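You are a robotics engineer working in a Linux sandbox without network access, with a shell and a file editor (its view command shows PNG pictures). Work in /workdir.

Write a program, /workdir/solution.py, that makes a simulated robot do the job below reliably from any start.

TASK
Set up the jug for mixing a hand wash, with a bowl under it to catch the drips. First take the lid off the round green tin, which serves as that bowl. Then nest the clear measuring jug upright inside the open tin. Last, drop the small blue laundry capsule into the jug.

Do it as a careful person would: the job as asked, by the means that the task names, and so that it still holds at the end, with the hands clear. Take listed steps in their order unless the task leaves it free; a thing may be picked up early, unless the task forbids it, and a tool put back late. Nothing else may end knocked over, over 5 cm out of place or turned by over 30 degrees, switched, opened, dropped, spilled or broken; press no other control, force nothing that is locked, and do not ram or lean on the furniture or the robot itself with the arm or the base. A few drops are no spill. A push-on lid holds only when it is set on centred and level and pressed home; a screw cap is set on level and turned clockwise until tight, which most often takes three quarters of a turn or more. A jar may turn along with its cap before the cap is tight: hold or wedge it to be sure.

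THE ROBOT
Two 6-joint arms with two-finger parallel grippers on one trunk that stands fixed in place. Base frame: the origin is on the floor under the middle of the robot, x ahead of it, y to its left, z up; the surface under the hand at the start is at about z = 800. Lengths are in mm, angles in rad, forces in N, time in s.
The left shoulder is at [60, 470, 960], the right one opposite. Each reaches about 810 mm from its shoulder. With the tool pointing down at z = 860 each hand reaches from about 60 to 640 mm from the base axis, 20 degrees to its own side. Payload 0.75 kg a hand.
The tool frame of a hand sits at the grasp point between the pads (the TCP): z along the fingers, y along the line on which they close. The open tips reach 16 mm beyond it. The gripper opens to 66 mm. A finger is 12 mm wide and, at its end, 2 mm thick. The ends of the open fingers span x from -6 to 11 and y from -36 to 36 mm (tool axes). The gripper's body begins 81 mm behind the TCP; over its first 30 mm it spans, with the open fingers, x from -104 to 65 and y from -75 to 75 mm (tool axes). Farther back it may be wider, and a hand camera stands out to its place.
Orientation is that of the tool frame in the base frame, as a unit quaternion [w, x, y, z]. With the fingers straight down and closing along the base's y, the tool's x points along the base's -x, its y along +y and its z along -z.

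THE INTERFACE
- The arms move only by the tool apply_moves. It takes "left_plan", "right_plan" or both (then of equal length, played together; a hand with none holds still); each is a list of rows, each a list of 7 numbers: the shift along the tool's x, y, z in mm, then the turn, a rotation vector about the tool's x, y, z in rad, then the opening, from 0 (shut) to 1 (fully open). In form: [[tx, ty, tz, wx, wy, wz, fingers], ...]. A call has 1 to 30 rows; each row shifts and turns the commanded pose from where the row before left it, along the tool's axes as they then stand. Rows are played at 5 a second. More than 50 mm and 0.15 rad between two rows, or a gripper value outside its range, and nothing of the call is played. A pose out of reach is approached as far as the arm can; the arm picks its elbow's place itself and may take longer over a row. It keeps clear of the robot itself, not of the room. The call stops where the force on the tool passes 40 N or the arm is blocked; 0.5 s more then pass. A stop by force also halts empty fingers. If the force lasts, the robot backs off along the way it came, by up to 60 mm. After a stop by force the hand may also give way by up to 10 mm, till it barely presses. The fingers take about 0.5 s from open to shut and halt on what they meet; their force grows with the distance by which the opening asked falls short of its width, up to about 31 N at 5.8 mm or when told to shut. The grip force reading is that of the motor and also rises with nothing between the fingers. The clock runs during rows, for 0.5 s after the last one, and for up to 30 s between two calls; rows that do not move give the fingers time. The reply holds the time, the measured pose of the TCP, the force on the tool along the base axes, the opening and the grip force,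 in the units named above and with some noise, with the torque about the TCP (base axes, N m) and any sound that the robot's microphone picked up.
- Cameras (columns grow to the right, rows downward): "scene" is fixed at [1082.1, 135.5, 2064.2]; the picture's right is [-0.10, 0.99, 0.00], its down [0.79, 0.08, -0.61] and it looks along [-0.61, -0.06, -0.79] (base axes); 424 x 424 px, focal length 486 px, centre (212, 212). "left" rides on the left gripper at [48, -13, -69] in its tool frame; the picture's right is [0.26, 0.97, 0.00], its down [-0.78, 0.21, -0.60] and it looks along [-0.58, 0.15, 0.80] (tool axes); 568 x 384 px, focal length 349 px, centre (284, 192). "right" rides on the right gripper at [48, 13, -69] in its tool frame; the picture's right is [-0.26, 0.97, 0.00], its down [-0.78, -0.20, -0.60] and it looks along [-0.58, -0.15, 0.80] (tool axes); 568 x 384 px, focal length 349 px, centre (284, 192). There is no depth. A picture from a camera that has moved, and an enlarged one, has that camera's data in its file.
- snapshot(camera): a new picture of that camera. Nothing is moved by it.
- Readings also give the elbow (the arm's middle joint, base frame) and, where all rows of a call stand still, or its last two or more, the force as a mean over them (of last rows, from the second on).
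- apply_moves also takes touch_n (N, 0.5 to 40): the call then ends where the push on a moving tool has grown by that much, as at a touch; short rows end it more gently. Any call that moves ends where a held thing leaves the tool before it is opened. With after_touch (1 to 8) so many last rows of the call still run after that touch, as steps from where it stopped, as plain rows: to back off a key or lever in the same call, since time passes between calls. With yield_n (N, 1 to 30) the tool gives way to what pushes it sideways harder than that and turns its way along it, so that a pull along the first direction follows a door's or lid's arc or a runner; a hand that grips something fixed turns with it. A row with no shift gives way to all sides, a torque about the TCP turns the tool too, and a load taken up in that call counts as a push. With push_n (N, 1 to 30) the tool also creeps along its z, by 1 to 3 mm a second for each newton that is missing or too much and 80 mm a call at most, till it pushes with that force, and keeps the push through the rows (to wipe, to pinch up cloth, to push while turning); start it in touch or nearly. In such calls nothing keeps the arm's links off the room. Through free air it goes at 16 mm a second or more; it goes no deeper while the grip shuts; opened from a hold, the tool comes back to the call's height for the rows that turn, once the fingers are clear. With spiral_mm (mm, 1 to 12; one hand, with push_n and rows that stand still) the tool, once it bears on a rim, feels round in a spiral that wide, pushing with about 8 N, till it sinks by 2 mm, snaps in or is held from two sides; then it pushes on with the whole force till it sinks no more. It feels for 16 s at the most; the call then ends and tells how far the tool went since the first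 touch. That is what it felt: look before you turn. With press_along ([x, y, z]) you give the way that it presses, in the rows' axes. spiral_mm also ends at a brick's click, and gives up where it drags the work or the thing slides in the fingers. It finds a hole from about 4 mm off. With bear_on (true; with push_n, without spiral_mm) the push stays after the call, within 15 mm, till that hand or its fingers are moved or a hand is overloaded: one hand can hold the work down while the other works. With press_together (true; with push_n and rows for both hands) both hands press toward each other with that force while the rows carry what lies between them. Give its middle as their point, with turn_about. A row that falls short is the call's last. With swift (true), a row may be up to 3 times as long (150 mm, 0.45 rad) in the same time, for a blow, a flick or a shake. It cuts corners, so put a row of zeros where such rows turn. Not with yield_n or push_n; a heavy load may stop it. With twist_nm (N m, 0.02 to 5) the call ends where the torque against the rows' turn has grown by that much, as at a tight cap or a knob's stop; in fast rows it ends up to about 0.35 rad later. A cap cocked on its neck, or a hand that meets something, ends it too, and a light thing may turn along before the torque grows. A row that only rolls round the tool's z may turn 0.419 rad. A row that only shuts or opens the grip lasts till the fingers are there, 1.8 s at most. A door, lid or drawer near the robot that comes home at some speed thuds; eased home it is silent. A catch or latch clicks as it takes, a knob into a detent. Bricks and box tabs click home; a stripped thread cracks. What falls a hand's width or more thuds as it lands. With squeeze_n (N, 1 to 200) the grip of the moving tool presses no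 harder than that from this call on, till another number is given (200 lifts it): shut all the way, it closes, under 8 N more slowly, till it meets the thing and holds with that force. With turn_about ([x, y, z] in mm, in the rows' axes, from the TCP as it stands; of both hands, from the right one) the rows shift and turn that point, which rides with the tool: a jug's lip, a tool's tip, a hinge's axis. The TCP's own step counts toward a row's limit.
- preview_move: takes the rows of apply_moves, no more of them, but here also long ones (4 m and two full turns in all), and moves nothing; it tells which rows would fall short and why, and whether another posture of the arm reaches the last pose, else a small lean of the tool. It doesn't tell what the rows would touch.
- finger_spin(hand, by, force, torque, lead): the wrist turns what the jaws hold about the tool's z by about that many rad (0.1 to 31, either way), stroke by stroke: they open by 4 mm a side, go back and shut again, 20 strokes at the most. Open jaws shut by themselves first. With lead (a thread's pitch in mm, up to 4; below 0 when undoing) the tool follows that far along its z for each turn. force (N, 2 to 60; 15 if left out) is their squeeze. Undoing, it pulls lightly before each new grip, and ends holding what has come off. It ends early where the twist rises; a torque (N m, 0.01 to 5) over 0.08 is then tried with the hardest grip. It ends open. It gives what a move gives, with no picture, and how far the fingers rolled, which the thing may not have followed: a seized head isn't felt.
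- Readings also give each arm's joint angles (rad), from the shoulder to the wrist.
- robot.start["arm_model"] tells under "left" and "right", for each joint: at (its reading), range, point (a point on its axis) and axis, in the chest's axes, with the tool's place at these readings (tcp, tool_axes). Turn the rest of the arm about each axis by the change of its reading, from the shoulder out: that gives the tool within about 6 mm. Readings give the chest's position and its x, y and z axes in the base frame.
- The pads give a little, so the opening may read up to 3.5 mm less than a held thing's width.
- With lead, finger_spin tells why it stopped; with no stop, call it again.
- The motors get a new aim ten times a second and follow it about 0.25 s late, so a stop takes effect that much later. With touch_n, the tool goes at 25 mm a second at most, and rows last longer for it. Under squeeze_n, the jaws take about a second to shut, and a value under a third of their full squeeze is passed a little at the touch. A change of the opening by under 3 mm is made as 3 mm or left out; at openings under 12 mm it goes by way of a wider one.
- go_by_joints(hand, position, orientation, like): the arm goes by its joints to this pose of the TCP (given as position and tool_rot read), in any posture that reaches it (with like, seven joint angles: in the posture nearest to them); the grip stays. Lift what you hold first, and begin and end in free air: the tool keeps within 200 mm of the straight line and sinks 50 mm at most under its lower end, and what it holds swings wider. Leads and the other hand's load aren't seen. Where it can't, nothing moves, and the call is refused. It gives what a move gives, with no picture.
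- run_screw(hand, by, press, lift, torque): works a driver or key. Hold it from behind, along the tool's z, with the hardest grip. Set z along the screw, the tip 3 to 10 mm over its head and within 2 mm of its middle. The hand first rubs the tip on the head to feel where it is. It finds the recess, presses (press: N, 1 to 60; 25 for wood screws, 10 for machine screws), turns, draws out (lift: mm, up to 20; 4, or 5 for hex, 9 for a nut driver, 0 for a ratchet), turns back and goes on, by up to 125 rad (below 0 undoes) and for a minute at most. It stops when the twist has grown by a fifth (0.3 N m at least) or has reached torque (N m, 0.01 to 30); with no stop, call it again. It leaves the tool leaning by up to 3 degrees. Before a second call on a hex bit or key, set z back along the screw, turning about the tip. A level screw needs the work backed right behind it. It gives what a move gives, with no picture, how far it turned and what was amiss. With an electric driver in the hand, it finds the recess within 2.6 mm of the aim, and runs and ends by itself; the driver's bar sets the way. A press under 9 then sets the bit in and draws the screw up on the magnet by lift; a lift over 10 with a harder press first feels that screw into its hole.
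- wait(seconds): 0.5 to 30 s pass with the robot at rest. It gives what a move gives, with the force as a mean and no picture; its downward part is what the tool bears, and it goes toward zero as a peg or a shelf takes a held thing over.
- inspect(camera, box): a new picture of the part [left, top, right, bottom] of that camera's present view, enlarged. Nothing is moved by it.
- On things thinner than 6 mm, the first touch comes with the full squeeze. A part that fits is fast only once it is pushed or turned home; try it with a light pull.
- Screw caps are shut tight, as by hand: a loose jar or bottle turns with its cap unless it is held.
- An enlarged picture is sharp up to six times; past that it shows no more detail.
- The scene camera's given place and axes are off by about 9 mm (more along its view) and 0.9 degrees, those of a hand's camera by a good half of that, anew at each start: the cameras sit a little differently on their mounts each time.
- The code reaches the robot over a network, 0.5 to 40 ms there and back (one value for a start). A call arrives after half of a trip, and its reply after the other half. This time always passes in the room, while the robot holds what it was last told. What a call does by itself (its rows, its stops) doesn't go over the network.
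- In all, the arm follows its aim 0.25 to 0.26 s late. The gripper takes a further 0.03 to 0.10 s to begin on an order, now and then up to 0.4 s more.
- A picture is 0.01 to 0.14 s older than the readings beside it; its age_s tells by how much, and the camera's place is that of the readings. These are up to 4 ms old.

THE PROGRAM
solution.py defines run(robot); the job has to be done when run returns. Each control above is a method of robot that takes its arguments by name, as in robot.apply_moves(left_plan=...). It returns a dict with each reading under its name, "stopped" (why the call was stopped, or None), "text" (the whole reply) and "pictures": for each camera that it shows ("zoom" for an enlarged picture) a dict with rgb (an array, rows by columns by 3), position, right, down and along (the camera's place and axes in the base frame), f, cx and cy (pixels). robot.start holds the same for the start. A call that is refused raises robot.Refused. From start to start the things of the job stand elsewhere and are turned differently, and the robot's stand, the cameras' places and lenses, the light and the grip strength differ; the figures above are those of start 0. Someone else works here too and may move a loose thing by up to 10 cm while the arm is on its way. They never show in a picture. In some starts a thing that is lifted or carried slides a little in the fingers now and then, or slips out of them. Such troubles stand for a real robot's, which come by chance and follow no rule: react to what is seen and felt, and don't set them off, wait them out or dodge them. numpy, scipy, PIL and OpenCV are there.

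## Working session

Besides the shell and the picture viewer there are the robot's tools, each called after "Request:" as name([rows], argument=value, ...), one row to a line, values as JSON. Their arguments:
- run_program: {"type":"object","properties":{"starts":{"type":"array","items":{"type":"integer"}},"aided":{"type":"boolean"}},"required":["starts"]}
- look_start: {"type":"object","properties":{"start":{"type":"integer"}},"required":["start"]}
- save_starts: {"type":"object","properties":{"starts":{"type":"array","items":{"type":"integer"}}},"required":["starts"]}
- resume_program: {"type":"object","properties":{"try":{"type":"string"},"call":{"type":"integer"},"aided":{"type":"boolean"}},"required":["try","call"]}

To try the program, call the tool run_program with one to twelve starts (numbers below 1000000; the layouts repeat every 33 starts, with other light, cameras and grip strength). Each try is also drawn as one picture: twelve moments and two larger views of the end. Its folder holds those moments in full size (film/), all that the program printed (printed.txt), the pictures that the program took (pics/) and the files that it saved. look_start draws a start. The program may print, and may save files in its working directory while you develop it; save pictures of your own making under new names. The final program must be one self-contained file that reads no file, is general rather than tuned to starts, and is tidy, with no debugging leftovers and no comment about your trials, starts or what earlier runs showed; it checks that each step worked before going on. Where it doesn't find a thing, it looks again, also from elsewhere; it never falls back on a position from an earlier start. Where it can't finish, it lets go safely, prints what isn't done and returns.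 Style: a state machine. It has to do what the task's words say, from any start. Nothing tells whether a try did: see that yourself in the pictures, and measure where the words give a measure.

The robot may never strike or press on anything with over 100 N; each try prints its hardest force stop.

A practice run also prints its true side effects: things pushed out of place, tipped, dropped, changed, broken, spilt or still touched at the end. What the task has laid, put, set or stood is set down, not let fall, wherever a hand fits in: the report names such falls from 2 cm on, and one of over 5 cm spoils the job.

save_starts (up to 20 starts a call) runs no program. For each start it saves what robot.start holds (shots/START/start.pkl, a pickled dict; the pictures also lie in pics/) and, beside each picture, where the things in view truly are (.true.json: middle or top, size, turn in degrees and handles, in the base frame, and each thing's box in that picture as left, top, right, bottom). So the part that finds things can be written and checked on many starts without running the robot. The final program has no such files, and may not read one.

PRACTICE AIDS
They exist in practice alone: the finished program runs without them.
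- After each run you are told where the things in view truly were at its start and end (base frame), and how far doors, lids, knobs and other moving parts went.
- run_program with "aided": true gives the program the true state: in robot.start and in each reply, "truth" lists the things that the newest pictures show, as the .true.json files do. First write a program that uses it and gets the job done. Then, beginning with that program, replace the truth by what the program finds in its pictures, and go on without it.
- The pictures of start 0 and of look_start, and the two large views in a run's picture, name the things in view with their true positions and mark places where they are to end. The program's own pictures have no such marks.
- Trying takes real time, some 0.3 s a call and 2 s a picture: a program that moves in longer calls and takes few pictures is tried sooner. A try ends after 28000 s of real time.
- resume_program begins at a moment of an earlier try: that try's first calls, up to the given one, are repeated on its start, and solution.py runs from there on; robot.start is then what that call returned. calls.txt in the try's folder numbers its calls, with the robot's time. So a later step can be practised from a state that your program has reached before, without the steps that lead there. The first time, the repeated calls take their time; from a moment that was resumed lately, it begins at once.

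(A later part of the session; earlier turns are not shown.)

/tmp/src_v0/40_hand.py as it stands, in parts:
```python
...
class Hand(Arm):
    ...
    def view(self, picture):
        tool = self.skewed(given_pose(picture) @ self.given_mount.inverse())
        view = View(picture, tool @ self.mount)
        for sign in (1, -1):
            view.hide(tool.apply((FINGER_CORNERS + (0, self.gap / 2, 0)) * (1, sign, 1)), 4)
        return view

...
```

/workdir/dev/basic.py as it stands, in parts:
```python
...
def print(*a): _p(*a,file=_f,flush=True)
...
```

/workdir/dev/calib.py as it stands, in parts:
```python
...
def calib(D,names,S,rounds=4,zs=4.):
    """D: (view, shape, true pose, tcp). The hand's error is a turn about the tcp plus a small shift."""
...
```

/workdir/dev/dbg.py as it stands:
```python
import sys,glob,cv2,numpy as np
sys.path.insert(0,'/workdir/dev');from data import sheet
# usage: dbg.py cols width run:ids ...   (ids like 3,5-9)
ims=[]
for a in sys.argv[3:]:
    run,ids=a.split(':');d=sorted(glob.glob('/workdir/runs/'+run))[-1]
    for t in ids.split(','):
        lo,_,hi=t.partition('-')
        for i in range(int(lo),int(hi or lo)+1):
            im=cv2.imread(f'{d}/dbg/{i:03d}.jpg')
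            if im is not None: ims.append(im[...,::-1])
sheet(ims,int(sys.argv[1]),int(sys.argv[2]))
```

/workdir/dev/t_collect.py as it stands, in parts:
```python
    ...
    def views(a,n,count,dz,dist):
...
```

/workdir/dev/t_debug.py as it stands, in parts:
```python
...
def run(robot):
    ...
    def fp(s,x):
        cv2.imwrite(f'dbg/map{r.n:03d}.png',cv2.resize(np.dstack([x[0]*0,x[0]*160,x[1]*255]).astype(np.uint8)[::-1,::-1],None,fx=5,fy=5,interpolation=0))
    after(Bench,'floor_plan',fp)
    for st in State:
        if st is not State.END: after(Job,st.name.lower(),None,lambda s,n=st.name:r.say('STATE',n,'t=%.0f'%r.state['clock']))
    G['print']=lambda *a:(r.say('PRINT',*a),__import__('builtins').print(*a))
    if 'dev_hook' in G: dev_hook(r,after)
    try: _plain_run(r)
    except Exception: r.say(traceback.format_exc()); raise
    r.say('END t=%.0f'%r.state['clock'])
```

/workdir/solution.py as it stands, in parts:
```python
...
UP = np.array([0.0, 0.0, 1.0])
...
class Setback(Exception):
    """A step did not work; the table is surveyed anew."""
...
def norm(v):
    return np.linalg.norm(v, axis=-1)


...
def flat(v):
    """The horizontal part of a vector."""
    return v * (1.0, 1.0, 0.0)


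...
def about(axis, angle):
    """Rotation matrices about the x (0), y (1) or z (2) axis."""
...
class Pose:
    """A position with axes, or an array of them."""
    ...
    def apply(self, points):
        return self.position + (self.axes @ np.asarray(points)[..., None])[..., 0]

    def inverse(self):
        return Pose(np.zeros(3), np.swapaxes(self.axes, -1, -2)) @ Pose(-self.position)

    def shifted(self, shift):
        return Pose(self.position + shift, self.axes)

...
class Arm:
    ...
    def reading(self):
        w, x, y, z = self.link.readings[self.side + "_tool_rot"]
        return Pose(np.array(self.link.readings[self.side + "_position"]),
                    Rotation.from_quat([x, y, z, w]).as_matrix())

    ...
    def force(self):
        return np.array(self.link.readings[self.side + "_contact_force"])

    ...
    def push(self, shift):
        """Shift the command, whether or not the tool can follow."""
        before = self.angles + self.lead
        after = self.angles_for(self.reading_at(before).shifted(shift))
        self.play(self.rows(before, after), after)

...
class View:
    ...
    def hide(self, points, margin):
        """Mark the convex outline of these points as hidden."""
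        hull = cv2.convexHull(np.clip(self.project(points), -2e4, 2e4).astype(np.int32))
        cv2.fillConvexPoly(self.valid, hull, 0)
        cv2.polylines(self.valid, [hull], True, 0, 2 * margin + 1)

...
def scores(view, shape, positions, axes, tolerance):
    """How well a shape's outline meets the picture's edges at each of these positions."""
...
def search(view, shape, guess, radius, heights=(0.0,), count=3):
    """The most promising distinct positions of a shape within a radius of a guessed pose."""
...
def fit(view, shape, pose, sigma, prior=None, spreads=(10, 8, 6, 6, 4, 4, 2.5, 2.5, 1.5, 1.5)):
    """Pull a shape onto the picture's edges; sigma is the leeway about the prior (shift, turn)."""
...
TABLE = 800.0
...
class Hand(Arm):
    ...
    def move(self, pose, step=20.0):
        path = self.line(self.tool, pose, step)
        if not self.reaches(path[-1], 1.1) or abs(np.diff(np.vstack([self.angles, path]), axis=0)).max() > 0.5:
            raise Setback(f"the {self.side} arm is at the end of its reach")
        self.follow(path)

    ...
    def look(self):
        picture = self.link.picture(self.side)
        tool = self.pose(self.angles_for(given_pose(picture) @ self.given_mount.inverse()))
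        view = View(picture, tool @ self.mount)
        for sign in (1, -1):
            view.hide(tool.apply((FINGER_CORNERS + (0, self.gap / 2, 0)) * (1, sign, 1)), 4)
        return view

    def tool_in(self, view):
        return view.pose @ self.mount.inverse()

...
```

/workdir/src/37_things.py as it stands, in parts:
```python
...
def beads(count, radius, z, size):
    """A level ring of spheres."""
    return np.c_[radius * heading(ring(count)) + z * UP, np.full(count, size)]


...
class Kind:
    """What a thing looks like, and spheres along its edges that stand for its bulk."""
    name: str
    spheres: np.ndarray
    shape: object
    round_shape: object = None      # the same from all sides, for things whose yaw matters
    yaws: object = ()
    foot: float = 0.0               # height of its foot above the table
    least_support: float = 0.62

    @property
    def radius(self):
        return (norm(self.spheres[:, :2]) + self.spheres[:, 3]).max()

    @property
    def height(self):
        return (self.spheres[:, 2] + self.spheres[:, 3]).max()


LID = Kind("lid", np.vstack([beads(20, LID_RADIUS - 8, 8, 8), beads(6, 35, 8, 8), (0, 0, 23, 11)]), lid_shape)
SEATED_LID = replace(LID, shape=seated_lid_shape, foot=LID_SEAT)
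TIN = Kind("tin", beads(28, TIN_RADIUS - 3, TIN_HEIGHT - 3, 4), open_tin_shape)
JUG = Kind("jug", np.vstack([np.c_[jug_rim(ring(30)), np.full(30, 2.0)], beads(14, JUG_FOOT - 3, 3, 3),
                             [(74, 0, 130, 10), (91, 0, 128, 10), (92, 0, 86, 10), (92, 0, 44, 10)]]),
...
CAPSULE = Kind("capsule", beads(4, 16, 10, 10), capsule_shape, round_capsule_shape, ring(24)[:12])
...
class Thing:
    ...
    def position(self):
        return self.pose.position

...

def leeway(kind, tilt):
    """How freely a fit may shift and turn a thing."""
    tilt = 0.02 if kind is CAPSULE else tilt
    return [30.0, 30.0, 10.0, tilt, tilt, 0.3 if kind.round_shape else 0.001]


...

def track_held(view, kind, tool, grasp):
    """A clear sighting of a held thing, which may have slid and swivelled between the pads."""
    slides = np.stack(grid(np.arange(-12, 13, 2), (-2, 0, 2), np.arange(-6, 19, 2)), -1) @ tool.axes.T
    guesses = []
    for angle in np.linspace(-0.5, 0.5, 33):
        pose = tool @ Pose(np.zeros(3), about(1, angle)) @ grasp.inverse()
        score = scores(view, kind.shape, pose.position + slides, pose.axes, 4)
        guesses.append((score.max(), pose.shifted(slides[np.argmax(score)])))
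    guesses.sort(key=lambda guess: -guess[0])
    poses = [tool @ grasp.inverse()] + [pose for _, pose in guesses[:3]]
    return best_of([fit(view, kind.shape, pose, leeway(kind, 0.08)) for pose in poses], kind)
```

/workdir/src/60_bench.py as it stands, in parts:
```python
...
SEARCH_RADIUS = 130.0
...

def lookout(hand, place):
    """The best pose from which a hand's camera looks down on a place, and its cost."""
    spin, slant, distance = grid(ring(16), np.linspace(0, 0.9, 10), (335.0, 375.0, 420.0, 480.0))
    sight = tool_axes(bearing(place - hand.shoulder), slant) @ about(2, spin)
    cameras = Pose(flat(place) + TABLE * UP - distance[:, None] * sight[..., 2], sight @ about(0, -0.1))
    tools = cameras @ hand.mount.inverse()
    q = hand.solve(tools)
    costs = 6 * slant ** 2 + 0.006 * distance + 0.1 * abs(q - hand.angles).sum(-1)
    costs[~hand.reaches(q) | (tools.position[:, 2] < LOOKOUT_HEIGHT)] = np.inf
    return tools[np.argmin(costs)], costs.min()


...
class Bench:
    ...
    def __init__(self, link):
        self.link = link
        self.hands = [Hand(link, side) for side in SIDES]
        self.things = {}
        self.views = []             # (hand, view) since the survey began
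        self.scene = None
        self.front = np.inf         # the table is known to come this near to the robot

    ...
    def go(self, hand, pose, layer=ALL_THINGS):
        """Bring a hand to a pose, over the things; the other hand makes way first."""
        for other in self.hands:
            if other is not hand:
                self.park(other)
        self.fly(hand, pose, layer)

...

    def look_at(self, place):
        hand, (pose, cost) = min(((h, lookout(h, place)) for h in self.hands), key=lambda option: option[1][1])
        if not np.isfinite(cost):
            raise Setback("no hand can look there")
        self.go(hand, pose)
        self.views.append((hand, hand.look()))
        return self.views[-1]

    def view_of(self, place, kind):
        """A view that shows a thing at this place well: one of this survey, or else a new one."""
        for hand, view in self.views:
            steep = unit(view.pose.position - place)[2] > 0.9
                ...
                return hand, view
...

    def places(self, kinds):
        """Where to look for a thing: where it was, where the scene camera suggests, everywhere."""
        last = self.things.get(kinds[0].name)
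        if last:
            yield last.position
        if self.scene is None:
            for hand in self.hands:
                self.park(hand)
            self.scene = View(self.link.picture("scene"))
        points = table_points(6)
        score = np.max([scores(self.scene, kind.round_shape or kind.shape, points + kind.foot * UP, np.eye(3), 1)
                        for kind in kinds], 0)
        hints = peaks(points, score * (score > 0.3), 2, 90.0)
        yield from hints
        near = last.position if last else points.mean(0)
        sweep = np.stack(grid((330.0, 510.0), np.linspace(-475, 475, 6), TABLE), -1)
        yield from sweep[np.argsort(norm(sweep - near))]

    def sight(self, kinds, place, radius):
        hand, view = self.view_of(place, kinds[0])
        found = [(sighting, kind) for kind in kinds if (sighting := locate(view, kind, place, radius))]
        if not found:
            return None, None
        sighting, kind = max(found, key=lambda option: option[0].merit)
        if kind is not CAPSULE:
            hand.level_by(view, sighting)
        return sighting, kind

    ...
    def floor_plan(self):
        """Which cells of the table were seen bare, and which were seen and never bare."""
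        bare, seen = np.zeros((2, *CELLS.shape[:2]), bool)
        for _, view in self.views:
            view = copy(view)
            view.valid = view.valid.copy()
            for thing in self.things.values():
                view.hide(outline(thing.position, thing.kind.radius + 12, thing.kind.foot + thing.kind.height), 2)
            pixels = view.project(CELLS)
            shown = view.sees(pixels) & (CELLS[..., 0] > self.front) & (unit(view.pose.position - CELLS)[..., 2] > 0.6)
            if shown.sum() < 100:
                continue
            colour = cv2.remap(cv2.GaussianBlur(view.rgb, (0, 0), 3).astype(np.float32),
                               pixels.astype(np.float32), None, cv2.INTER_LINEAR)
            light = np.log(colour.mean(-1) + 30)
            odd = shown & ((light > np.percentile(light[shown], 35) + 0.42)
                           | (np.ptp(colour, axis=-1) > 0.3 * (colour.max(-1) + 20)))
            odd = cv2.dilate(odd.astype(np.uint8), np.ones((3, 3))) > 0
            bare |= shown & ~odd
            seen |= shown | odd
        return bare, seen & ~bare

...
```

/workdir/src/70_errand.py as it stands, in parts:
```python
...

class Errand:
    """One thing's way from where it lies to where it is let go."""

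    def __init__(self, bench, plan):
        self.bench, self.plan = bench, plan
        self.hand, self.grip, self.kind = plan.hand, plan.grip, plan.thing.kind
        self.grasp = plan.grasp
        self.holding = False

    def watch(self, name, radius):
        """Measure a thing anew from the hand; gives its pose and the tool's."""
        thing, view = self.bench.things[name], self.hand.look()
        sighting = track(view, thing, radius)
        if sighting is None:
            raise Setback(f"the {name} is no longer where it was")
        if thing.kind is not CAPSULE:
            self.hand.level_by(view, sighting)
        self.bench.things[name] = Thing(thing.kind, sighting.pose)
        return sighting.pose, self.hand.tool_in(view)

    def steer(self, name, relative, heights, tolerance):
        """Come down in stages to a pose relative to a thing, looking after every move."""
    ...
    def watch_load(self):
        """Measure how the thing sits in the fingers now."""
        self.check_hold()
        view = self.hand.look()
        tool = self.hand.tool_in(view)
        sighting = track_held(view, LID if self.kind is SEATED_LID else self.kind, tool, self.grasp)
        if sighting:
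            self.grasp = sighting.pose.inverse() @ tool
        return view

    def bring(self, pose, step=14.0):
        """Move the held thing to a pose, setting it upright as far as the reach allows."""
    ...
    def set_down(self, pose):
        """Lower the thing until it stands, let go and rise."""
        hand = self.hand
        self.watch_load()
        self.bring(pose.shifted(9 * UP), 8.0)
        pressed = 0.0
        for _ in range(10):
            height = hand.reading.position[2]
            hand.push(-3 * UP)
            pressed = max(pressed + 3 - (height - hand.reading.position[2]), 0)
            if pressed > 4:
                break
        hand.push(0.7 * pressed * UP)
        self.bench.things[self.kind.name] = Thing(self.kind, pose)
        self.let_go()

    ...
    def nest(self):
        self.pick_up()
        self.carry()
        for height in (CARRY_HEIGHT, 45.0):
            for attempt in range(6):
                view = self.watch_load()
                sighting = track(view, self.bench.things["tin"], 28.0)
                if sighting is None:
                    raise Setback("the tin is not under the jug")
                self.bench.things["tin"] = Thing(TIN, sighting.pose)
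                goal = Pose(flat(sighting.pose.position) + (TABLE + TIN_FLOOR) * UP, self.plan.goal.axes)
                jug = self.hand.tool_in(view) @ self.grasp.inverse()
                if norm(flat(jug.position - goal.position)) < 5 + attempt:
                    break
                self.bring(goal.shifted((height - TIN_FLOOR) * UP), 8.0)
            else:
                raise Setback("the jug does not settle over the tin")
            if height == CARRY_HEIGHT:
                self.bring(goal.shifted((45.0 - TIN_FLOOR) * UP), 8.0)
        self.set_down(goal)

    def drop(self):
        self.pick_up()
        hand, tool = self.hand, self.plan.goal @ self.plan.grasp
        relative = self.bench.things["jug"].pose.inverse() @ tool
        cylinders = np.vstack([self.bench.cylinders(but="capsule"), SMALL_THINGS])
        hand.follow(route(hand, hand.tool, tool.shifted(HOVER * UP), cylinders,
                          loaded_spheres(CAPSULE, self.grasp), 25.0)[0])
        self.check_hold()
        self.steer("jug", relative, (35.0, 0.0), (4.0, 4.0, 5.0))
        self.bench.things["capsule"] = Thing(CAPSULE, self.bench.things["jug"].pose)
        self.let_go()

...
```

View /workdir/start0/pics/000_scene.png

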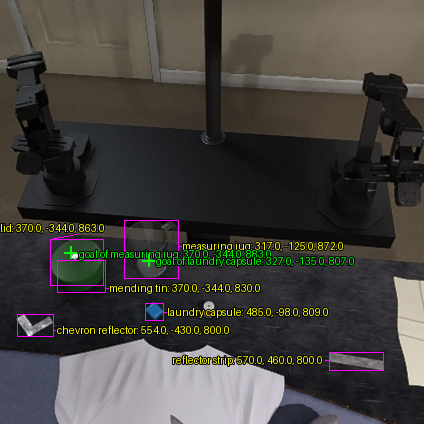

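```bash
cd /workdir && python3 dev/dbg.py 3 560 '010_start0:13,32,46,47,40,42' && grep -n "locate tin\|locate jug\|PRINT" runs/010_start4/out.txt | cut -c1-150 | head -50
```

```text
18:16  #3 locate jug0 ok 0.94/0.89 [290.5 146.  799.8] tilt 4.2 yaw 84 err [ -9.3 -23.   -0.2] 1.1s
55:51  #13 locate tin0 ok 0.84/1.00 [323.6 -91.9 797.7] tilt 0.1 yaw 0 err [ 3.6 -5.9 -2.3] 1.3s
58:55  #14 locate jug0 ok 0.94/0.96 [297.  162.7 798.3] tilt 0.2 yaw 86 err [-2.8 -6.3 -1.7] 1.3s
66:60 PRINT NEST_JUG: the jug is no longer where it was
76:68  #19 locate tin0 ok 0.82/1.00 [322.7 -88.6 795.2] tilt 0.2 yaw 0 err [ 2.7 -2.6 -4.8] 1.4s
79:71  #20 locate jug0 ok 0.71/0.96 [330.1  94.2 798.3] tilt 0.2 yaw 85 err [-1.2 -4.9 -1.7] 1.3s
119:105  #36 locate tin0 ok 0.70/1.00 [322.6 -88.7 795.3] tilt 0.7 yaw -0 err [ 2.6 -2.7 -4.7] 1.3s
121:107  #37 locate jug0 ok 0.76/0.88 [321.3 -97.8 804.4] tilt 0.3 yaw 107 err [ 2.2 -4.4  0.4] 1.1s
143:129 PRINT DROP_CAPSULE: the jug is no longer where it was
160:147  #49 locate tin0 NO 0.61/1.00 [318.4 -83.2 800.1] tilt 9.8 yaw 0 err [-1.6  2.8  0.1] 1.3s
163:151  #50 locate tin0 ok 0.73/0.95 [323.5 -88.8 795.3] tilt 0.1 yaw 0 err [ 3.5 -2.8 -4.7] 1.3s
165:153  #51 locate jug0 ok 0.80/0.92 [322.4 -97.2 804.4] tilt 0.2 yaw 107 err [ 3.3 -3.8  0.4] 1.3s
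185:173 PRINT DROP_CAPSULE: the jug is no longer where it was
200:189  #62 locate tin0 ok 0.68/1.00 [322.  -87.2 794.9] tilt 2.4 yaw 0 err [ 2.  -1.2 -5.1] 1.4s
202:191  #63 locate jug0 ok 0.79/0.90 [322.  -97.8 804. ] tilt 0.2 yaw 108 err [ 2.9 -4.4 -0. ] 1.3s
224:212 PRINT DROP_CAPSULE: the jug is no longer where it was
240:228  #75 locate tin0 ok 0.62/1.00 [319.  -83.9 799. ] tilt 8.9 yaw 0 err [-1.   2.1 -1. ] 1.3s
242:230  #76 locate jug0 ok 0.79/0.91 [322.4 -97.2 804. ] tilt 0.1 yaw 108 err [ 3.3 -3.8  0. ] 1.3s
264:252 PRINT DROP_CAPSULE: the jug is no longer where it was
283:272  #88 locate tin0 ok 0.70/1.00 [323.7 -88.5 794.8] tilt 0.3 yaw 0 err [ 3.7 -2.5 -5.2] 1.3s
285:274  #89 locate jug0 ok 0.78/0.91 [322.3 -97.5 803.3] tilt 0.3 yaw 108 err [ 3.2 -4.1 -0.7] 1.3s
305:293 PRINT DROP_CAPSULE: the jug is no longer where it was
322:310  #100 locate tin0 NO 0.59/1.00 [317.8 -81.8 801.7] tilt 11.6 yaw 1 err [-2.2  4.2  1.7] 1.2s
325:314  #101 locate tin0 ok 0.72/0.95 [324.5 -88.8 795. ] tilt 0.5 yaw 0 err [ 4.5 -2.8 -5. ] 1.2s
327:316  #102 locate jug0 ok 0.78/0.90 [322.5 -97.5 803.9] tilt 0.1 yaw 107 err [ 3.4 -4.1 -0.1] 1.0s
351:340 PRINT DROP_CAPSULE: the jug is no longer where it was
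369:359  #115 locate tin0 ok 0.70/1.00 [324.2 -88.4 795.3] tilt 0.4 yaw 0 err [ 4.2 -2.4 -4.7] 1.2s
371:361  #116 locate jug0 ok 0.78/0.91 [322.4 -96.9 804.3] tilt 0.3 yaw 108 err [ 3.3 -3.5  0.3] 1.2s
393:383 PRINT DROP_CAPSULE: the jug is no longer where it was
411:402  #128 locate tin0 ok 0.69/1.00 [323.8 -88.9 794.9] tilt 0.3 yaw 0 err [ 3.8 -2.9 -5.1] 1.4s
413:404  #129 locate jug0 ok 0.77/0.93 [322.3 -97.4 803.5] tilt 0.1 yaw 107 err [ 3.2 -4.  -0.5] 1.5s
435:426 PRINT DROP_CAPSULE: the jug is no longer where it was
452:444  #141 locate tin0 ok 0.69/1.00 [323.5 -88.5 794.6] tilt 0.2 yaw 0 err [ 3.5 -2.5 -5.4] 1.5s
454:446  #142 locate jug0 ok 0.79/0.92 [321.8 -97.7 803.7] tilt 0.2 yaw 108 err [ 2.7 -4.3 -0.3] 1.5s
474:466 PRINT DROP_CAPSULE: the jug is no longer where it was
492:485  #153 locate tin0 ok 0.62/1.00 [319.1 -84.1 799.4] tilt 9.4 yaw 0 err [-0.9  1.9 -0.6] 1.5s
494:487  #154 locate jug0 ok 0.76/0.92 [322.2 -98.3 803.7] tilt 0.5 yaw 108 err [ 3.1 -4.9 -0.3] 1.6s
516:509 PRINT DROP_CAPSULE: the jug is no longer where it was
531:525  #166 locate tin0 ok 0.71/1.00 [324.2 -88.1 795. ] tilt 0.3 yaw 0 err [ 4.2 -2.1 -5. ] 1.6s
533:527  #167 locate jug0 ok 0.79/0.92 [322.7 -97.2 804.1] tilt 0.1 yaw 108 err [ 3.6 -3.8  0.1] 1.5s
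555:549 PRINT DROP_CAPSULE: the jug is no longer where it was
570:565  #179 locate tin0 NO 0.60/1.00 [319.  -82.9 800.1] tilt 10.2 yaw 0 err [-1.   3.1  0.1] 1.5s
573:569  #180 locate tin0 ok 0.74/1.00 [323.6 -88.  795.5] tilt 0.6 yaw 0 err [ 3.6 -2.  -4.5] 1.5s
575:571  #181 locate jug0 ok 0.73/0.88 [322.5 -97.6 804.6] tilt 0.0 yaw 108 err [ 3.4 -4.2  0.6] 1.4s
597:592 PRINT DROP_CAPSULE: the jug is no longer where it was
614:609  #193 locate tin0 NO 0.61/1.00 [318.1 -82.2 802.2] tilt 11.6 yaw 1 err [-1.9  3.8  2.2] 1.6s
617:613  #194 locate tin0 ok 0.74/1.00 [323.4 -87.8 795.3] tilt 0.7 yaw 0 err [ 3.4 -1.8 -4.7] 1.4s
619:615  #195 locate jug0 ok 0.80/0.90 [322.9 -97.5 804. ] tilt 0.2 yaw 107 err [ 3.8 -4.1  0. ] 1.3s
624:618 PRINT Not done: drop the capsule into the jug.
```

View /workdir/v/a.png

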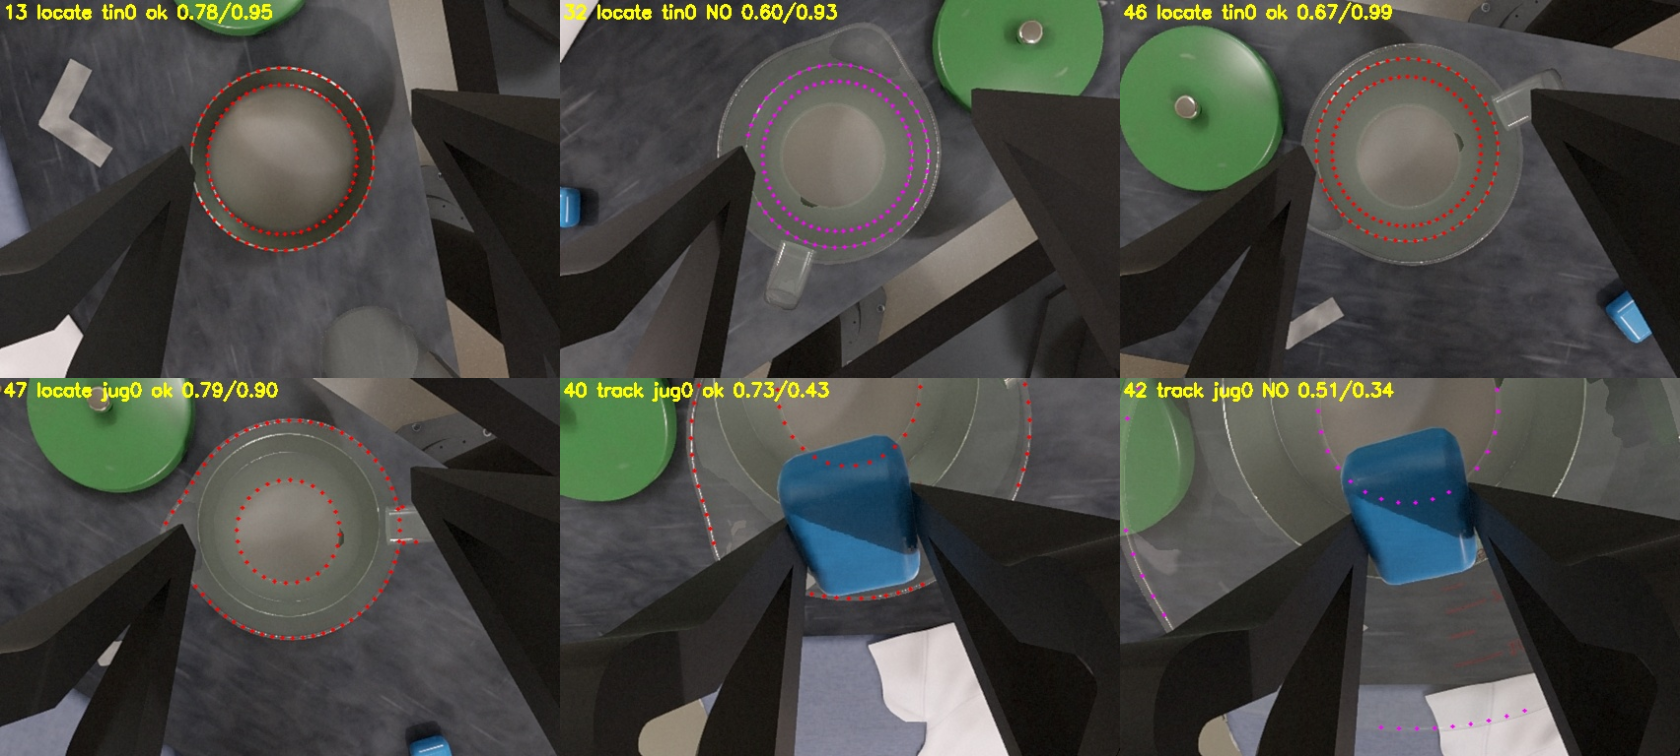

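```bash
cd /workdir && python3 - <<'E'
import re
def sub(f,a,b,n=1):
    s=open(f).read(); assert s.count(a)>=1,(f,a); open(f,'w').write(s.replace(a,b) if n==0 else s.replace(a,b,n))
f='src/37_things.py'
sub(f,'''    least_support: float = 0.62
''','''    least_support: float = 0.62
    slant: float = 0.0              # of the line of sight that shows it best
''')
sub(f,'open_tin_shape)\nJUG','open_tin_shape, slant=0.5)\nJUG')
s=open(f).read(); i=s.index('def leeway')
s=s[:i]+'''def leeway(kind, tilt, spin=1e-4):
    """How freely a fit may shift, tilt and spin a thing."""
    tilt, spin = (0.02, 0.3) if kind is CAPSULE else (tilt, spin)
    return [30.0, 30.0, 10.0, tilt, tilt, spin]


def best_of(sightings, kind, least_seen=0.15):
    clear = [s for s in sightings if s.support > kind.least_support and s.seen > least_seen]
    return max(clear, key=lambda sighting: sighting.merit, default=None)


def locate(view, kind, place, radius):
    """A clear sighting of a thing of unknown yaw that stands within a radius of a place."""
    guess = Pose(flat(place) + (TABLE + kind.foot) * UP)
    sightings = []
    for pose in search(view, kind.round_shape or kind.shape, guess, radius, (-7, 2, 11)):
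        sighting = fit(view, kind.round_shape or kind.shape, pose, leeway(kind, 0.08))
        if kind.round_shape:
            turned = [sighting.pose @ Pose(np.zeros(3), about(2, yaw)) for yaw in kind.yaws]
            pose = max(turned, key=lambda p: scores(view, kind.shape, p.position[None], p.axes, 1)[0])
            sighting = fit(view, kind.shape, pose, leeway(kind, 0.08, 0.3))
        if -18 < sighting.pose.position[2] - guess.position[2] < 28:
            sightings.append(sighting)
    return best_of(sightings, kind, 0.25)


def track(view, thing, radius):
    """A clear sighting of a thing within a radius of where it is expected."""
    kind = thing.kind
    guesses = [thing.pose] + search(view, kind.shape, thing.pose, radius, (-5, 0, 5), count=2)
    sightings = [fit(view, kind.shape, pose, leeway(kind, 0.04), thing.pose) for pose in guesses]
    return best_of([s for s in sightings if norm(s.pose.position - thing.position) < radius], kind)


'''+s[s.index('def track_held'):]
open(f,'w').write(s)

f='src/60_bench.py'
sub(f,'''def lookout(hand, place):
    """The best pose from which a hand's camera looks down on a place, and its cost."""''','''def lookout(hand, place, best_slant):
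    """The best pose from which a hand's camera looks down on a place, and its cost."""''')
sub(f,'costs = 6 * slant ** 2','costs = 6 * (slant - best_slant) ** 2')
s=open(f).read()
i,j=s.index('    def look_at'),s.index('    def places')
s=s[:i]+'''    def look_at(self, place, slant=0.0):
        options = [(hand, *lookout(hand, place, slant)) for hand in self.hands]
        hand, pose, cost = min(options, key=lambda option: option[2])
        if not np.isfinite(cost):
            raise Setback("no hand can look there")
        self.go(hand, pose)
        self.views.append(hand.look())
        return hand, self.views[-1]

'''+s[j:]
s=s.replace('hand, view = self.view_of(place, kinds[0])','hand, view = self.look_at(place, kinds[0].slant)')
s=s.replace('for _, view in self.views:','for view in self.views:').replace('# (hand, view) since the survey began','# since the survey began')
open(f,'w').write(s)

f='src/70_errand.py'
sub(f,'''        thing, view = self.bench.things[name], self.hand.look()
''','''        thing, view = self.bench.things[name], self.hand.look()
        if self.holding and self.kind is CAPSULE:
            bulk = np.vstack([beads(12, CAPSULE.radius + 3, z, 0)[:, :3] for z in (-4, CAPSULE.height + 2)])
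            view.hide((self.hand.tool_in(view) @ self.grasp.inverse()).apply(bulk), 4)
''')
sub(f,'''        hand = self.hand
        self.watch_load()
        self.bring(pose.shifted(9 * UP), 8.0)
        pressed = 0.0
        for _ in range(10):
            height = hand.reading.position[2]
            hand.push(-3 * UP)
            pressed = max(pressed + 3 - (height - hand.reading.position[2]), 0)
            if pressed > 4:
                break
''','''        hand = self.hand
        self.watch_load()
        self.bring(pose.shifted(9 * UP), 8.0)
        pressed = 0.0
        for _ in range(12):
            height = hand.reading.position[2]
            hand.push(-2.5 * UP)
            pressed = max(pressed + 2.5 - (height - hand.reading.position[2]), 0)
            if pressed > (2.5 if hand.force[2] > SINKING_FORCE + 4 else 6.0):
                break
''')
sub(f,'''class Errand:''','''SINKING_FORCE = 7.0         # what the joints' friction reads as while the hand sinks freely


class Errand:''')
sub(f,'''        sighting = track_held(view, LID if self.kind is SEATED_LID else self.kind, tool, self.grasp)
        if sighting:
''','''        kind = LID if self.kind is SEATED_LID else self.kind
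        if kind is not CAPSULE and (sighting := track_held(view, kind, tool, self.grasp)):
''')
sub(f,'''                sighting = track(view, self.bench.things["tin"], 28.0)
''','''                tin = self.bench.things["tin"]
                sighting = track(view, tin, 28.0) or track(view, tin, SEARCH_RADIUS)
''')
sub(f,'''        self.steer("jug", relative, (35.0, 0.0), (4.0, 4.0, 5.0))
''','''        self.steer("jug", relative, (35.0,), (2.0, 2.0, 3.0))
        hand.move(self.bench.things["jug"].pose @ relative, 10.0)
        self.watch("jug", 12.0)
''')
E
cat src/*.py dev/t_debug.py > solution.py; cat > dev/sumr.py <<'E'
import sys,glob,re
for d in sorted(glob.glob('/workdir/runs/'+sys.argv[1]),key=lambda d:(d.split('_start')[0],int(d.split('start')[-1]))):
    L=open(d+'/out.txt').read().split('\n')
    print(d.split('/')[-1],' '.join(l.split()[2][:4] for l in L if ' STATE ' in l and 'SURVEY' not in l and 'PREPARE' not in l),L[-2][:80])
    for l in L:
        if re.search(r'PRINT|!!|calib.*False|(track\w*|locate) (jug|tin|capsule)\d+ NO|track\w* lid\d+ NO|Error',l) and 'pop' not in l: print('    ',l[:170])
E
```

```text
(no output)
```

Request:
run_program(starts=[0,1,2,3,4,5,6,7], aided=true)

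```text
start 0: the program crashed; ended at 17 s after 12 calls; force stops 0; side effects: none; picture: runs/011_start0/film.png
truly, at the start (base frame, mm): mending tin middle [370.0, -344.0, 830.0], turned -90.0 degrees; measuring jug middle [317.0, -125.0, 872.0], turned 135.0 degrees; laundry capsule middle [485.0, -98.0, 809.0], turned 50.0 degrees; lid middle [370.0, -344.0, 863.0], turned -90.0 degrees; reflector strip middle [570.0, 460.0, 800.0], its own corners [[563.0, 531.0, 800.0], [553.0, 391.0, 800.0], [577.0, 389.0, 800.0], [587.0, 529.0, 800.0]], 100% lying open; chevron reflector middle [554.0, -430.0, 800.0], its own corners [[527.0, -392.0, 800.0], [527.0, -468.0, 800.0], [590.0, -430.0, 800.0], [590.0, -430.0, 800.0]], 100% lying open
truly, at the end (base frame, mm): mending tin middle [370.0, -344.0, 830.0], turned -90.0 degrees; measuring jug middle [317.0, -125.0, 872.0], turned 135.0 degrees; laundry capsule middle [485.0, -98.0, 809.0], turned 50.0 degrees; lid middle [370.0, -344.0, 863.0], turned -90.0 degrees; chevron reflector middle [554.0, -430.0, 800.0], its own corners [[527.0, -392.0, 800.0], [527.0, -468.0, 800.0], [590.0, -430.0, 800.0], [590.0, -430.0, 800.0]], 100% lying open; pressing cloth middle [463.0, 699.0, 801.0], its own corners [[296.0, 816.0, 801.0], [299.0, 592.0, 801.0], [619.0, 591.0, 801.0], [616.0, 815.0, 801.0]], 100% lying open
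Traceback (most recent call last):
  File "solution.py", line 1609, in run
    try: _plain_run(r)
         ~~~~~~~~~~^^^
  File "solution.py", line 1548, in run
    Job(robot).run()
    ~~~~~~~~~~~~~~^^
  File "solution.py", line 1423, in run
    state = getattr(self, state.name.lower())()
  File "solution.py", line 1589, in g
    x=f(self,*a,**k)
  File "solution.py", line 1448, in survey
    lid = bench.find(SEATED_LID, LID)
  File "solution.py", line 1162, in find
    sighting, kind = self.sight(kinds, place, SEARCH_RADIUS)
                     ~~~~~~~~~~^^^^^^^^^^^^^^^^^^^^^^^^^^^^^
  File "solution.py", line 1151, in sight
    found = [(sighting, kind) for kind in kinds if (sighting := locate(view, kind, place, radius))]
                                                                ~~~~~~^^^^^^^^^^^^^^^^^^^^^^^^^^^
  File "solution.py", line 1570, in g
    t=time.process_time(); last['s']=[]; s=f(view,*a,**k); kind=getkind(a); x=s or max(last['s'],key=lambda s:s.merit,default=None); cnt[0]+=1
                                           ~^^^^^^^^^^^^^
  File "solution.py", line 714, in locate
    return best_of(sightings, kind, 0.25)
TypeError: run.<locals>.best() takes 2 positional arguments but 3 were given

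start 1: the program crashed; ended at 23 s after 13 calls; force stops 0; side effects: none; picture: runs/011_start1/film.png
truly, at the start (base frame, mm): mending tin middle [448.0, -130.0, 830.0], turned -90.0 degrees; measuring jug middle [305.0, 120.0, 872.0], turned -154.0 degrees; laundry capsule middle [458.0, -9.0, 809.0], turned 27.0 degrees; lid middle [448.0, -130.0, 863.0], turned -90.0 degrees
truly, at the end (base frame, mm): mending tin middle [448.0, -130.0, 830.0], turned -90.0 degrees; measuring jug middle [305.0, 120.0, 872.0], turned -154.0 degrees; laundry capsule middle [458.0, -9.0, 809.0], turned 27.0 degrees; lid middle [448.0, -130.0, 863.0], turned -90.0 degrees; chevron reflector middle [504.0, -380.0, 800.0], its own corners [[477.0, -342.0, 800.0], [477.0, -418.0, 800.0], [540.0, -380.0, 800.0], [540.0, -380.0, 800.0]], 100% lying open
Traceback (most recent call last):
  File "solution.py", line 1609, in run
    try: _plain_run(r)
         ~~~~~~~~~~^^^
  File "solution.py", line 1548, in run
    Job(robot).run()
    ~~~~~~~~~~~~~~^^
  File "solution.py", line 1423, in run
    state = getattr(self, state.name.lower())()
  File "solution.py", line 1589, in g
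    x=f(self,*a,**k)
  File "solution.py", line 1448, in survey
    lid = bench.find(SEATED_LID, LID)
  File "solution.py", line 1162, in find
    sighting, kind = self.sight(kinds, place, SEARCH_RADIUS)
                     ~~~~~~~~~~^^^^^^^^^^^^^^^^^^^^^^^^^^^^^
  File "solution.py", line 1151, in sight
    found = [(sighting, kind) for kind in kinds if (sighting := locate(view, kind, place, radius))]
                                                                ~~~~~~^^^^^^^^^^^^^^^^^^^^^^^^^^^
  File "solution.py", line 1570, in g
    t=time.process_time(); last['s']=[]; s=f(view,*a,**k); kind=getkind(a); x=s or max(last['s'],key=lambda s:s.merit,default=None); cnt[0]+=1
                                           ~^^^^^^^^^^^^^
  File "solution.py", line 714, in locate
    return best_of(sightings, kind, 0.25)
TypeError: run.<locals>.best() takes 2 positional arguments but 3 were given

start 2: the program crashed; ended at 23 s after 13 calls; force stops 0; side effects: none; picture: runs/011_start2/film.png
truly, at the start (base frame, mm): mending tin middle [370.0, -174.0, 830.0], turned -90.0 degrees; measuring jug middle [307.0, 17.0, 872.0], turned 6.0 degrees; laundry capsule middle [474.0, 30.0, 809.0], turned 61.0 degrees; lid middle [370.0, -174.0, 863.0], turned -90.0 degrees; thread spool middle [470.0, 226.0, 821.0], turned -90.0 degrees
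truly, at the end (base frame, mm): mending tin middle [370.0, -174.0, 830.0], turned -90.0 degrees; measuring jug middle [307.0, 17.0, 872.0], turned 6.0 degrees; laundry capsule middle [474.0, 30.0, 809.0], turned 61.0 degrees; lid middle [370.0, -174.0, 863.0], turned -90.0 degrees; chevron reflector middle [554.0, -380.0, 800.0], its own corners [[527.0, -342.0, 800.0], [527.0, -418.0, 800.0], [590.0, -380.0, 800.0], [590.0, -380.0, 800.0]], 100% lying open
truly, parts that move: dial turns from 0 (shut) to 355 (open) degrees: 0 at the start, 0 to 0 on the way, 0 at the end
Traceback (most recent call last):
  File "solution.py", line 1609, in run
    try: _plain_run(r)
         ~~~~~~~~~~^^^
  File "solution.py", line 1548, in run
    Job(robot).run()
    ~~~~~~~~~~~~~~^^
  File "solution.py", line 1423, in run
    state = getattr(self, state.name.lower())()
  File "solution.py", line 1589, in g
    x=f(self,*a,**k)
  File "solution.py", line 1448, in survey
    lid = bench.find(SEATED_LID, LID)
  File "solution.py", line 1162, in find
    sighting, kind = self.sight(kinds, place, SEARCH_RADIUS)
                     ~~~~~~~~~~^^^^^^^^^^^^^^^^^^^^^^^^^^^^^
  File "solution.py", line 1151, in sight
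    found = [(sighting, kind) for kind in kinds if (sighting := locate(view, kind, place, radius))]
                                                                ~~~~~~^^^^^^^^^^^^^^^^^^^^^^^^^^^
  File "solution.py", line 1570, in g
    t=time.process_time(); last['s']=[]; s=f(view,*a,**k); kind=getkind(a); x=s or max(last['s'],key=lambda s:s.merit,default=None); cnt[0]+=1
                                           ~^^^^^^^^^^^^^
  File "solution.py", line 714, in locate
    return best_of(sightings, kind, 0.25)
TypeError: run.<locals>.best() takes 2 positional arguments but 3 were given

start 3: the program crashed; ended at 24 s after 13 calls; force stops 0; side effects: none; picture: runs/011_start3/film.png
truly, at the start (base frame, mm): mending tin middle [370.0, -147.0, 830.0], turned -90.0 degrees; measuring jug middle [337.0, 138.0, 872.0], turned 44.0 degrees; laundry capsule middle [502.0, -40.0, 809.0], turned 159.0 degrees; lid middle [370.0, -147.0, 863.0], turned -90.0 degrees; thread spool middle [470.0, 253.0, 821.0], turned -90.0 degrees
truly, at the end (base frame, mm): mending tin middle [370.0, -147.0, 830.0], turned -90.0 degrees; measuring jug middle [337.0, 138.0, 872.0], turned 44.0 degrees; laundry capsule middle [502.0, -40.0, 809.0], turned 159.0 degrees; lid middle [370.0, -147.0, 863.0], turned -90.0 degrees; chevron reflector middle [554.0, -430.0, 800.0], its own corners [[527.0, -392.0, 800.0], [527.0, -468.0, 800.0], [590.0, -430.0, 800.0], [590.0, -430.0, 800.0]], 100% lying open
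Traceback (most recent call last):
  File "solution.py", line 1609, in run
    try: _plain_run(r)
         ~~~~~~~~~~^^^
  File "solution.py", line 1548, in run
    Job(robot).run()
    ~~~~~~~~~~~~~~^^
  File "solution.py", line 1423, in run
    state = getattr(self, state.name.lower())()
  File "solution.py", line 1589, in g
    x=f(self,*a,**k)
  File "solution.py", line 1448, in survey
    lid = bench.find(SEATED_LID, LID)
  File "solution.py", line 1162, in find
    sighting, kind = self.sight(kinds, place, SEARCH_RADIUS)
                     ~~~~~~~~~~^^^^^^^^^^^^^^^^^^^^^^^^^^^^^
  File "solution.py", line 1151, in sight
    found = [(sighting, kind) for kind in kinds if (sighting := locate(view, kind, place, radius))]
                                                                ~~~~~~^^^^^^^^^^^^^^^^^^^^^^^^^^^
  File "solution.py", line 1570, in g
    t=time.process_time(); last['s']=[]; s=f(view,*a,**k); kind=getkind(a); x=s or max(last['s'],key=lambda s:s.merit,default=None); cnt[0]+=1
                                           ~^^^^^^^^^^^^^
  File "solution.py", line 714, in locate
    return best_of(sightings, kind, 0.25)
TypeError: run.<locals>.best() takes 2 positional arguments but 3 were given

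start 4: the program crashed; ended at 24 s after 13 calls; force stops 0; side effects: none; picture: runs/011_start4/film.png
truly, at the start (base frame, mm): mending tin middle [320.0, -86.0, 830.0], turned -90.0 degrees; measuring jug middle [301.0, 183.0, 872.0], turned 85.0 degrees; laundry capsule middle [432.0, 130.0, 809.0], turned -162.0 degrees; lid middle [320.0, -86.0, 863.0], turned -90.0 degrees; thread spool middle [420.0, 314.0, 821.0], turned -90.0 degrees
truly, at the end (base frame, mm): mending tin middle [320.0, -86.0, 830.0], turned -90.0 degrees; measuring jug middle [301.0, 183.0, 872.0], turned 85.0 degrees; laundry capsule middle [432.0, 130.0, 809.0], turned -162.0 degrees; lid middle [320.0, -86.0, 863.0], turned -90.0 degrees; thread spool middle [420.0, 314.0, 821.0], turned -90.0 degrees
Traceback (most recent call last):
  File "solution.py", line 1609, in run
    try: _plain_run(r)
         ~~~~~~~~~~^^^
  File "solution.py", line 1548, in run
    Job(robot).run()
    ~~~~~~~~~~~~~~^^
  File "solution.py", line 1423, in run
    state = getattr(self, state.name.lower())()
  File "solution.py", line 1589, in g
    x=f(self,*a,**k)
  File "solution.py", line 1448, in survey
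    lid = bench.find(SEATED_LID, LID)
  File "solution.py", line 1162, in find
    sighting, kind = self.sight(kinds, place, SEARCH_RADIUS)
                     ~~~~~~~~~~^^^^^^^^^^^^^^^^^^^^^^^^^^^^^
  File "solution.py", line 1151, in sight
    found = [(sighting, kind) for kind in kinds if (sighting := locate(view, kind, place, radius))]
                                                                ~~~~~~^^^^^^^^^^^^^^^^^^^^^^^^^^^
  File "solution.py", line 1570, in g
    t=time.process_time(); last['s']=[]; s=f(view,*a,**k); kind=getkind(a); x=s or max(last['s'],key=lambda s:s.merit,default=None); cnt[0]+=1
                                           ~^^^^^^^^^^^^^
  File "solution.py", line 714, in locate
    return best_of(sightings, kind, 0.25)
TypeError: run.<locals>.best() takes 2 positional arguments but 3 were given

start 5: the program crashed; ended at 19 s after 12 calls; force stops 0; side effects: none; picture: runs/011_start5/film.png
truly, at the start (base frame, mm): mending tin middle [370.0, 41.0, 830.0], turned -90.0 degrees; measuring jug middle [313.0, 424.0, 872.0], turned -177.0 degrees; laundry capsule middle [440.0, 161.0, 809.0], turned 46.0 degrees; thread spool middle [470.0, 441.0, 821.0], turned -90.0 degrees; lint roller middle [310.0, -700.0, 826.0], turned -78.0 degrees; ruler middle [410.0, -700.0, 801.0], turned -94.0 degrees; reflector strip middle [570.0, 560.0, 800.0], its own corners [[563.0, 631.0, 800.0], [553.0, 491.0, 800.0], [577.0, 489.0, 800.0], [587.0, 629.0, 800.0]], 100% lying open; pencil middle [470.0, -680.0, 804.0], turned -81.0 degrees; dial middle [570.0, -640.0, 848.0], turned to 0.0 degrees (shut 0.0, open 355.0)
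truly, at the end (base frame, mm): mending tin middle [370.0, 41.0, 830.0], turned -90.0 degrees; measuring jug middle [313.0, 424.0, 872.0], turned -177.0 degrees; laundry capsule middle [440.0, 161.0, 809.0], turned 46.0 degrees; lid middle [370.0, 41.0, 863.0], turned -90.0 degrees; lint roller middle [310.0, -700.0, 826.0], turned -78.0 degrees; ruler middle [410.0, -700.0, 801.0], turned -94.0 degrees; pencil middle [470.0, -680.0, 804.0], turned -81.0 degrees; dial middle [570.0, -640.0, 848.0], turned to 0.0 degrees (shut 0.0, open 355.0)
truly, parts that move: dial turns from 0 (shut) to 355 (open) degrees: 0 at the start, 0 to 0 on the way, 0 at the end
Traceback (most recent call last):
  File "solution.py", line 1609, in run
    try: _plain_run(r)
         ~~~~~~~~~~^^^
  File "solution.py", line 1548, in run
    Job(robot).run()
    ~~~~~~~~~~~~~~^^
  File "solution.py", line 1423, in run
    state = getattr(self, state.name.lower())()
  File "solution.py", line 1589, in g
    x=f(self,*a,**k)
  File "solution.py", line 1448, in survey
    lid = bench.find(SEATED_LID, LID)
  File "solution.py", line 1162, in find
    sighting, kind = self.sight(kinds, place, SEARCH_RADIUS)
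                     ~~~~~~~~~~^^^^^^^^^^^^^^^^^^^^^^^^^^^^^
  File "solution.py", line 1151, in sight
    found = [(sighting, kind) for kind in kinds if (sighting := locate(view, kind, place, radius))]
                                                                ~~~~~~^^^^^^^^^^^^^^^^^^^^^^^^^^^
  File "solution.py", line 1570, in g
    t=time.process_time(); last['s']=[]; s=f(view,*a,**k); kind=getkind(a); x=s or max(last['s'],key=lambda s:s.merit,default=None); cnt[0]+=1
                                           ~^^^^^^^^^^^^^
  File "solution.py", line 714, in locate
    return best_of(sightings, kind, 0.25)
TypeError: run.<locals>.best() takes 2 positional arguments but 3 were given

start 6: the program crashed; ended at 23 s after 13 calls; force stops 0; side effects: none; picture: runs/011_start6/film.png
truly, at the start (base frame, mm): mending tin middle [320.0, -167.0, 830.0], turned -90.0 degrees; measuring jug middle [264.0, 116.0, 872.0], turned 122.0 degrees; laundry capsule middle [437.0, 10.0, 809.0], turned -23.0 degrees; lid middle [320.0, -167.0, 863.0], turned -90.0 degrees; thread spool middle [420.0, 233.0, 821.0], turned -90.0 degrees; chevron reflector middle [504.0, -380.0, 800.0], its own corners [[477.0, -342.0, 800.0], [477.0, -418.0, 800.0], [540.0, -380.0, 800.0], [540.0, -380.0, 800.0]], 100% lying open
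truly, at the end (base frame, mm): mending tin middle [320.0, -167.0, 830.0], turned -90.0 degrees; measuring jug middle [264.0, 116.0, 872.0], turned 122.0 degrees; laundry capsule middle [437.0, 10.0, 809.0], turned -23.0 degrees; lid middle [320.0, -167.0, 863.0], turned -90.0 degrees; chevron reflector middle [504.0, -380.0, 800.0], its own corners [[477.0, -342.0, 800.0], [477.0, -418.0, 800.0], [540.0, -380.0, 800.0], [540.0, -380.0, 800.0]], 100% lying open
Traceback (most recent call last):
  File "solution.py", line 1609, in run
    try: _plain_run(r)
         ~~~~~~~~~~^^^
  File "solution.py", line 1548, in run
    Job(robot).run()
    ~~~~~~~~~~~~~~^^
  File "solution.py", line 1423, in run
    state = getattr(self, state.name.lower())()
  File "solution.py", line 1589, in g
    x=f(self,*a,**k)
  File "solution.py", line 1448, in survey
    lid = bench.find(SEATED_LID, LID)
  File "solution.py", line 1162, in find
    sighting, kind = self.sight(kinds, place, SEARCH_RADIUS)
                     ~~~~~~~~~~^^^^^^^^^^^^^^^^^^^^^^^^^^^^^
  File "solution.py", line 1151, in sight
    found = [(sighting, kind) for kind in kinds if (sighting := locate(view, kind, place, radius))]
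                                                                ~~~~~~^^^^^^^^^^^^^^^^^^^^^^^^^^^
  File "solution.py", line 1570, in g
    t=time.process_time(); last['s']=[]; s=f(view,*a,**k); kind=getkind(a); x=s or max(last['s'],key=lambda s:s.merit,default=None); cnt[0]+=1
                                           ~^^^^^^^^^^^^^
  File "solution.py", line 714, in locate
    return best_of(sightings, kind, 0.25)
TypeError: run.<locals>.best() takes 2 positional arguments but 3 were given

start 7: the program crashed; ended at 20 s after 12 calls; force stops 0; side effects: none; picture: runs/011_start7/film.png
truly, at the start (base frame, mm): mending tin middle [320.0, -9.0, 830.0], turned -90.0 degrees; measuring jug middle [391.0, 250.0, 872.0], turned -167.0 degrees; laundry capsule middle [437.0, -31.0, 809.0], turned 49.0 degrees; lid middle [320.0, -9.0, 863.0], turned -90.0 degrees; thread spool middle [420.0, 391.0, 821.0], turned -90.0 degrees; chevron reflector middle [504.0, -380.0, 800.0], its own corners [[477.0, -342.0, 800.0], [477.0, -418.0, 800.0], [540.0, -380.0, 800.0], [540.0, -380.0, 800.0]], 100% lying open; dial middle [520.0, -690.0, 848.0], turned to 0.0 degrees (shut 0.0, open 355.0)
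truly, at the end (base frame, mm): mending tin middle [320.0, -9.0, 830.0], turned -90.0 degrees; measuring jug middle [391.0, 250.0, 872.0], turned -167.0 degrees; laundry capsule middle [437.0, -31.0, 809.0], turned 49.0 degrees; lid middle [320.0, -9.0, 863.0], turned -90.0 degrees; dial middle [520.0, -690.0, 848.0], turned to 0.0 degrees (shut 0.0, open 355.0); chevron reflector middle [504.0, -380.0, 800.0], its own corners [[477.0, -342.0, 800.0], [477.0, -418.0, 800.0], [540.0, -380.0, 800.0], [540.0, -380.0, 800.0]], 100% lying open; lint roller middle [260.0, -750.0, 826.0], turned -78.0 degrees; pencil middle [420.0, -730.0, 804.0], turned -81.0 degrees; ruler middle [360.0, -750.0, 801.0], turned -94.0 degrees
truly, parts that move: dial turns from 0 (shut) to 355 (open) degrees: 0 at the start, 0 to 0 on the way, 0 at the end
Traceback (most recent call last):
  File "solution.py", line 1609, in run
    try: _plain_run(r)
         ~~~~~~~~~~^^^
  File "solution.py", line 1548, in run
    Job(robot).run()
    ~~~~~~~~~~~~~~^^
  File "solution.py", line 1423, in run
    state = getattr(self, state.name.lower())()
  File "solution.py", line 1589, in g
    x=f(self,*a,**k)
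  File "solution.py", line 1448, in survey
    lid = bench.find(SEATED_LID, LID)
  File "solution.py", line 1162, in find
    sighting, kind = self.sight(kinds, place, SEARCH_RADIUS)
                     ~~~~~~~~~~^^^^^^^^^^^^^^^^^^^^^^^^^^^^^
  File "solution.py", line 1151, in sight
    found = [(sighting, kind) for kind in kinds if (sighting := locate(view, kind, place, radius))]
                                                                ~~~~~~^^^^^^^^^^^^^^^^^^^^^^^^^^^
  File "solution.py", line 1570, in g
    t=time.process_time(); last['s']=[]; s=f(view,*a,**k); kind=getkind(a); x=s or max(last['s'],key=lambda s:s.merit,default=None); cnt[0]+=1
                                           ~^^^^^^^^^^^^^
  File "solution.py", line 714, in locate
    return best_of(sightings, kind, 0.25)
TypeError: run.<locals>.best() takes 2 positional arguments but 3 were given
```

```bash
cd /workdir && sed -i 's/def best(ss,kind): ss=list(ss); last\[.s.\]=ss; return b0(ss,kind)/def best(ss,*a): ss=list(ss); last["s"]=ss; return b0(ss,*a)/' dev/t_debug.py && sed -i 's/except Exception: r.say(traceback.format_exc()); raise/except Exception: r.say(traceback.format_exc()); print("CRASH",traceback.format_exc()[-200:])/' dev/t_debug.py && grep -n "def best\|CRASH" dev/t_debug.py && cat src/*.py dev/t_debug.py > solution.py && rm -rf runs/011_*; df -h /workdir | tail -1
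```

```text
17:    def best(ss,*a): ss=list(ss); last["s"]=ss; return b0(ss,*a)
62:    except Exception: r.say(traceback.format_exc()); print("CRASH",traceback.format_exc()[-200:])
/dev/vda        252G  2.2G   79G   3% /
```

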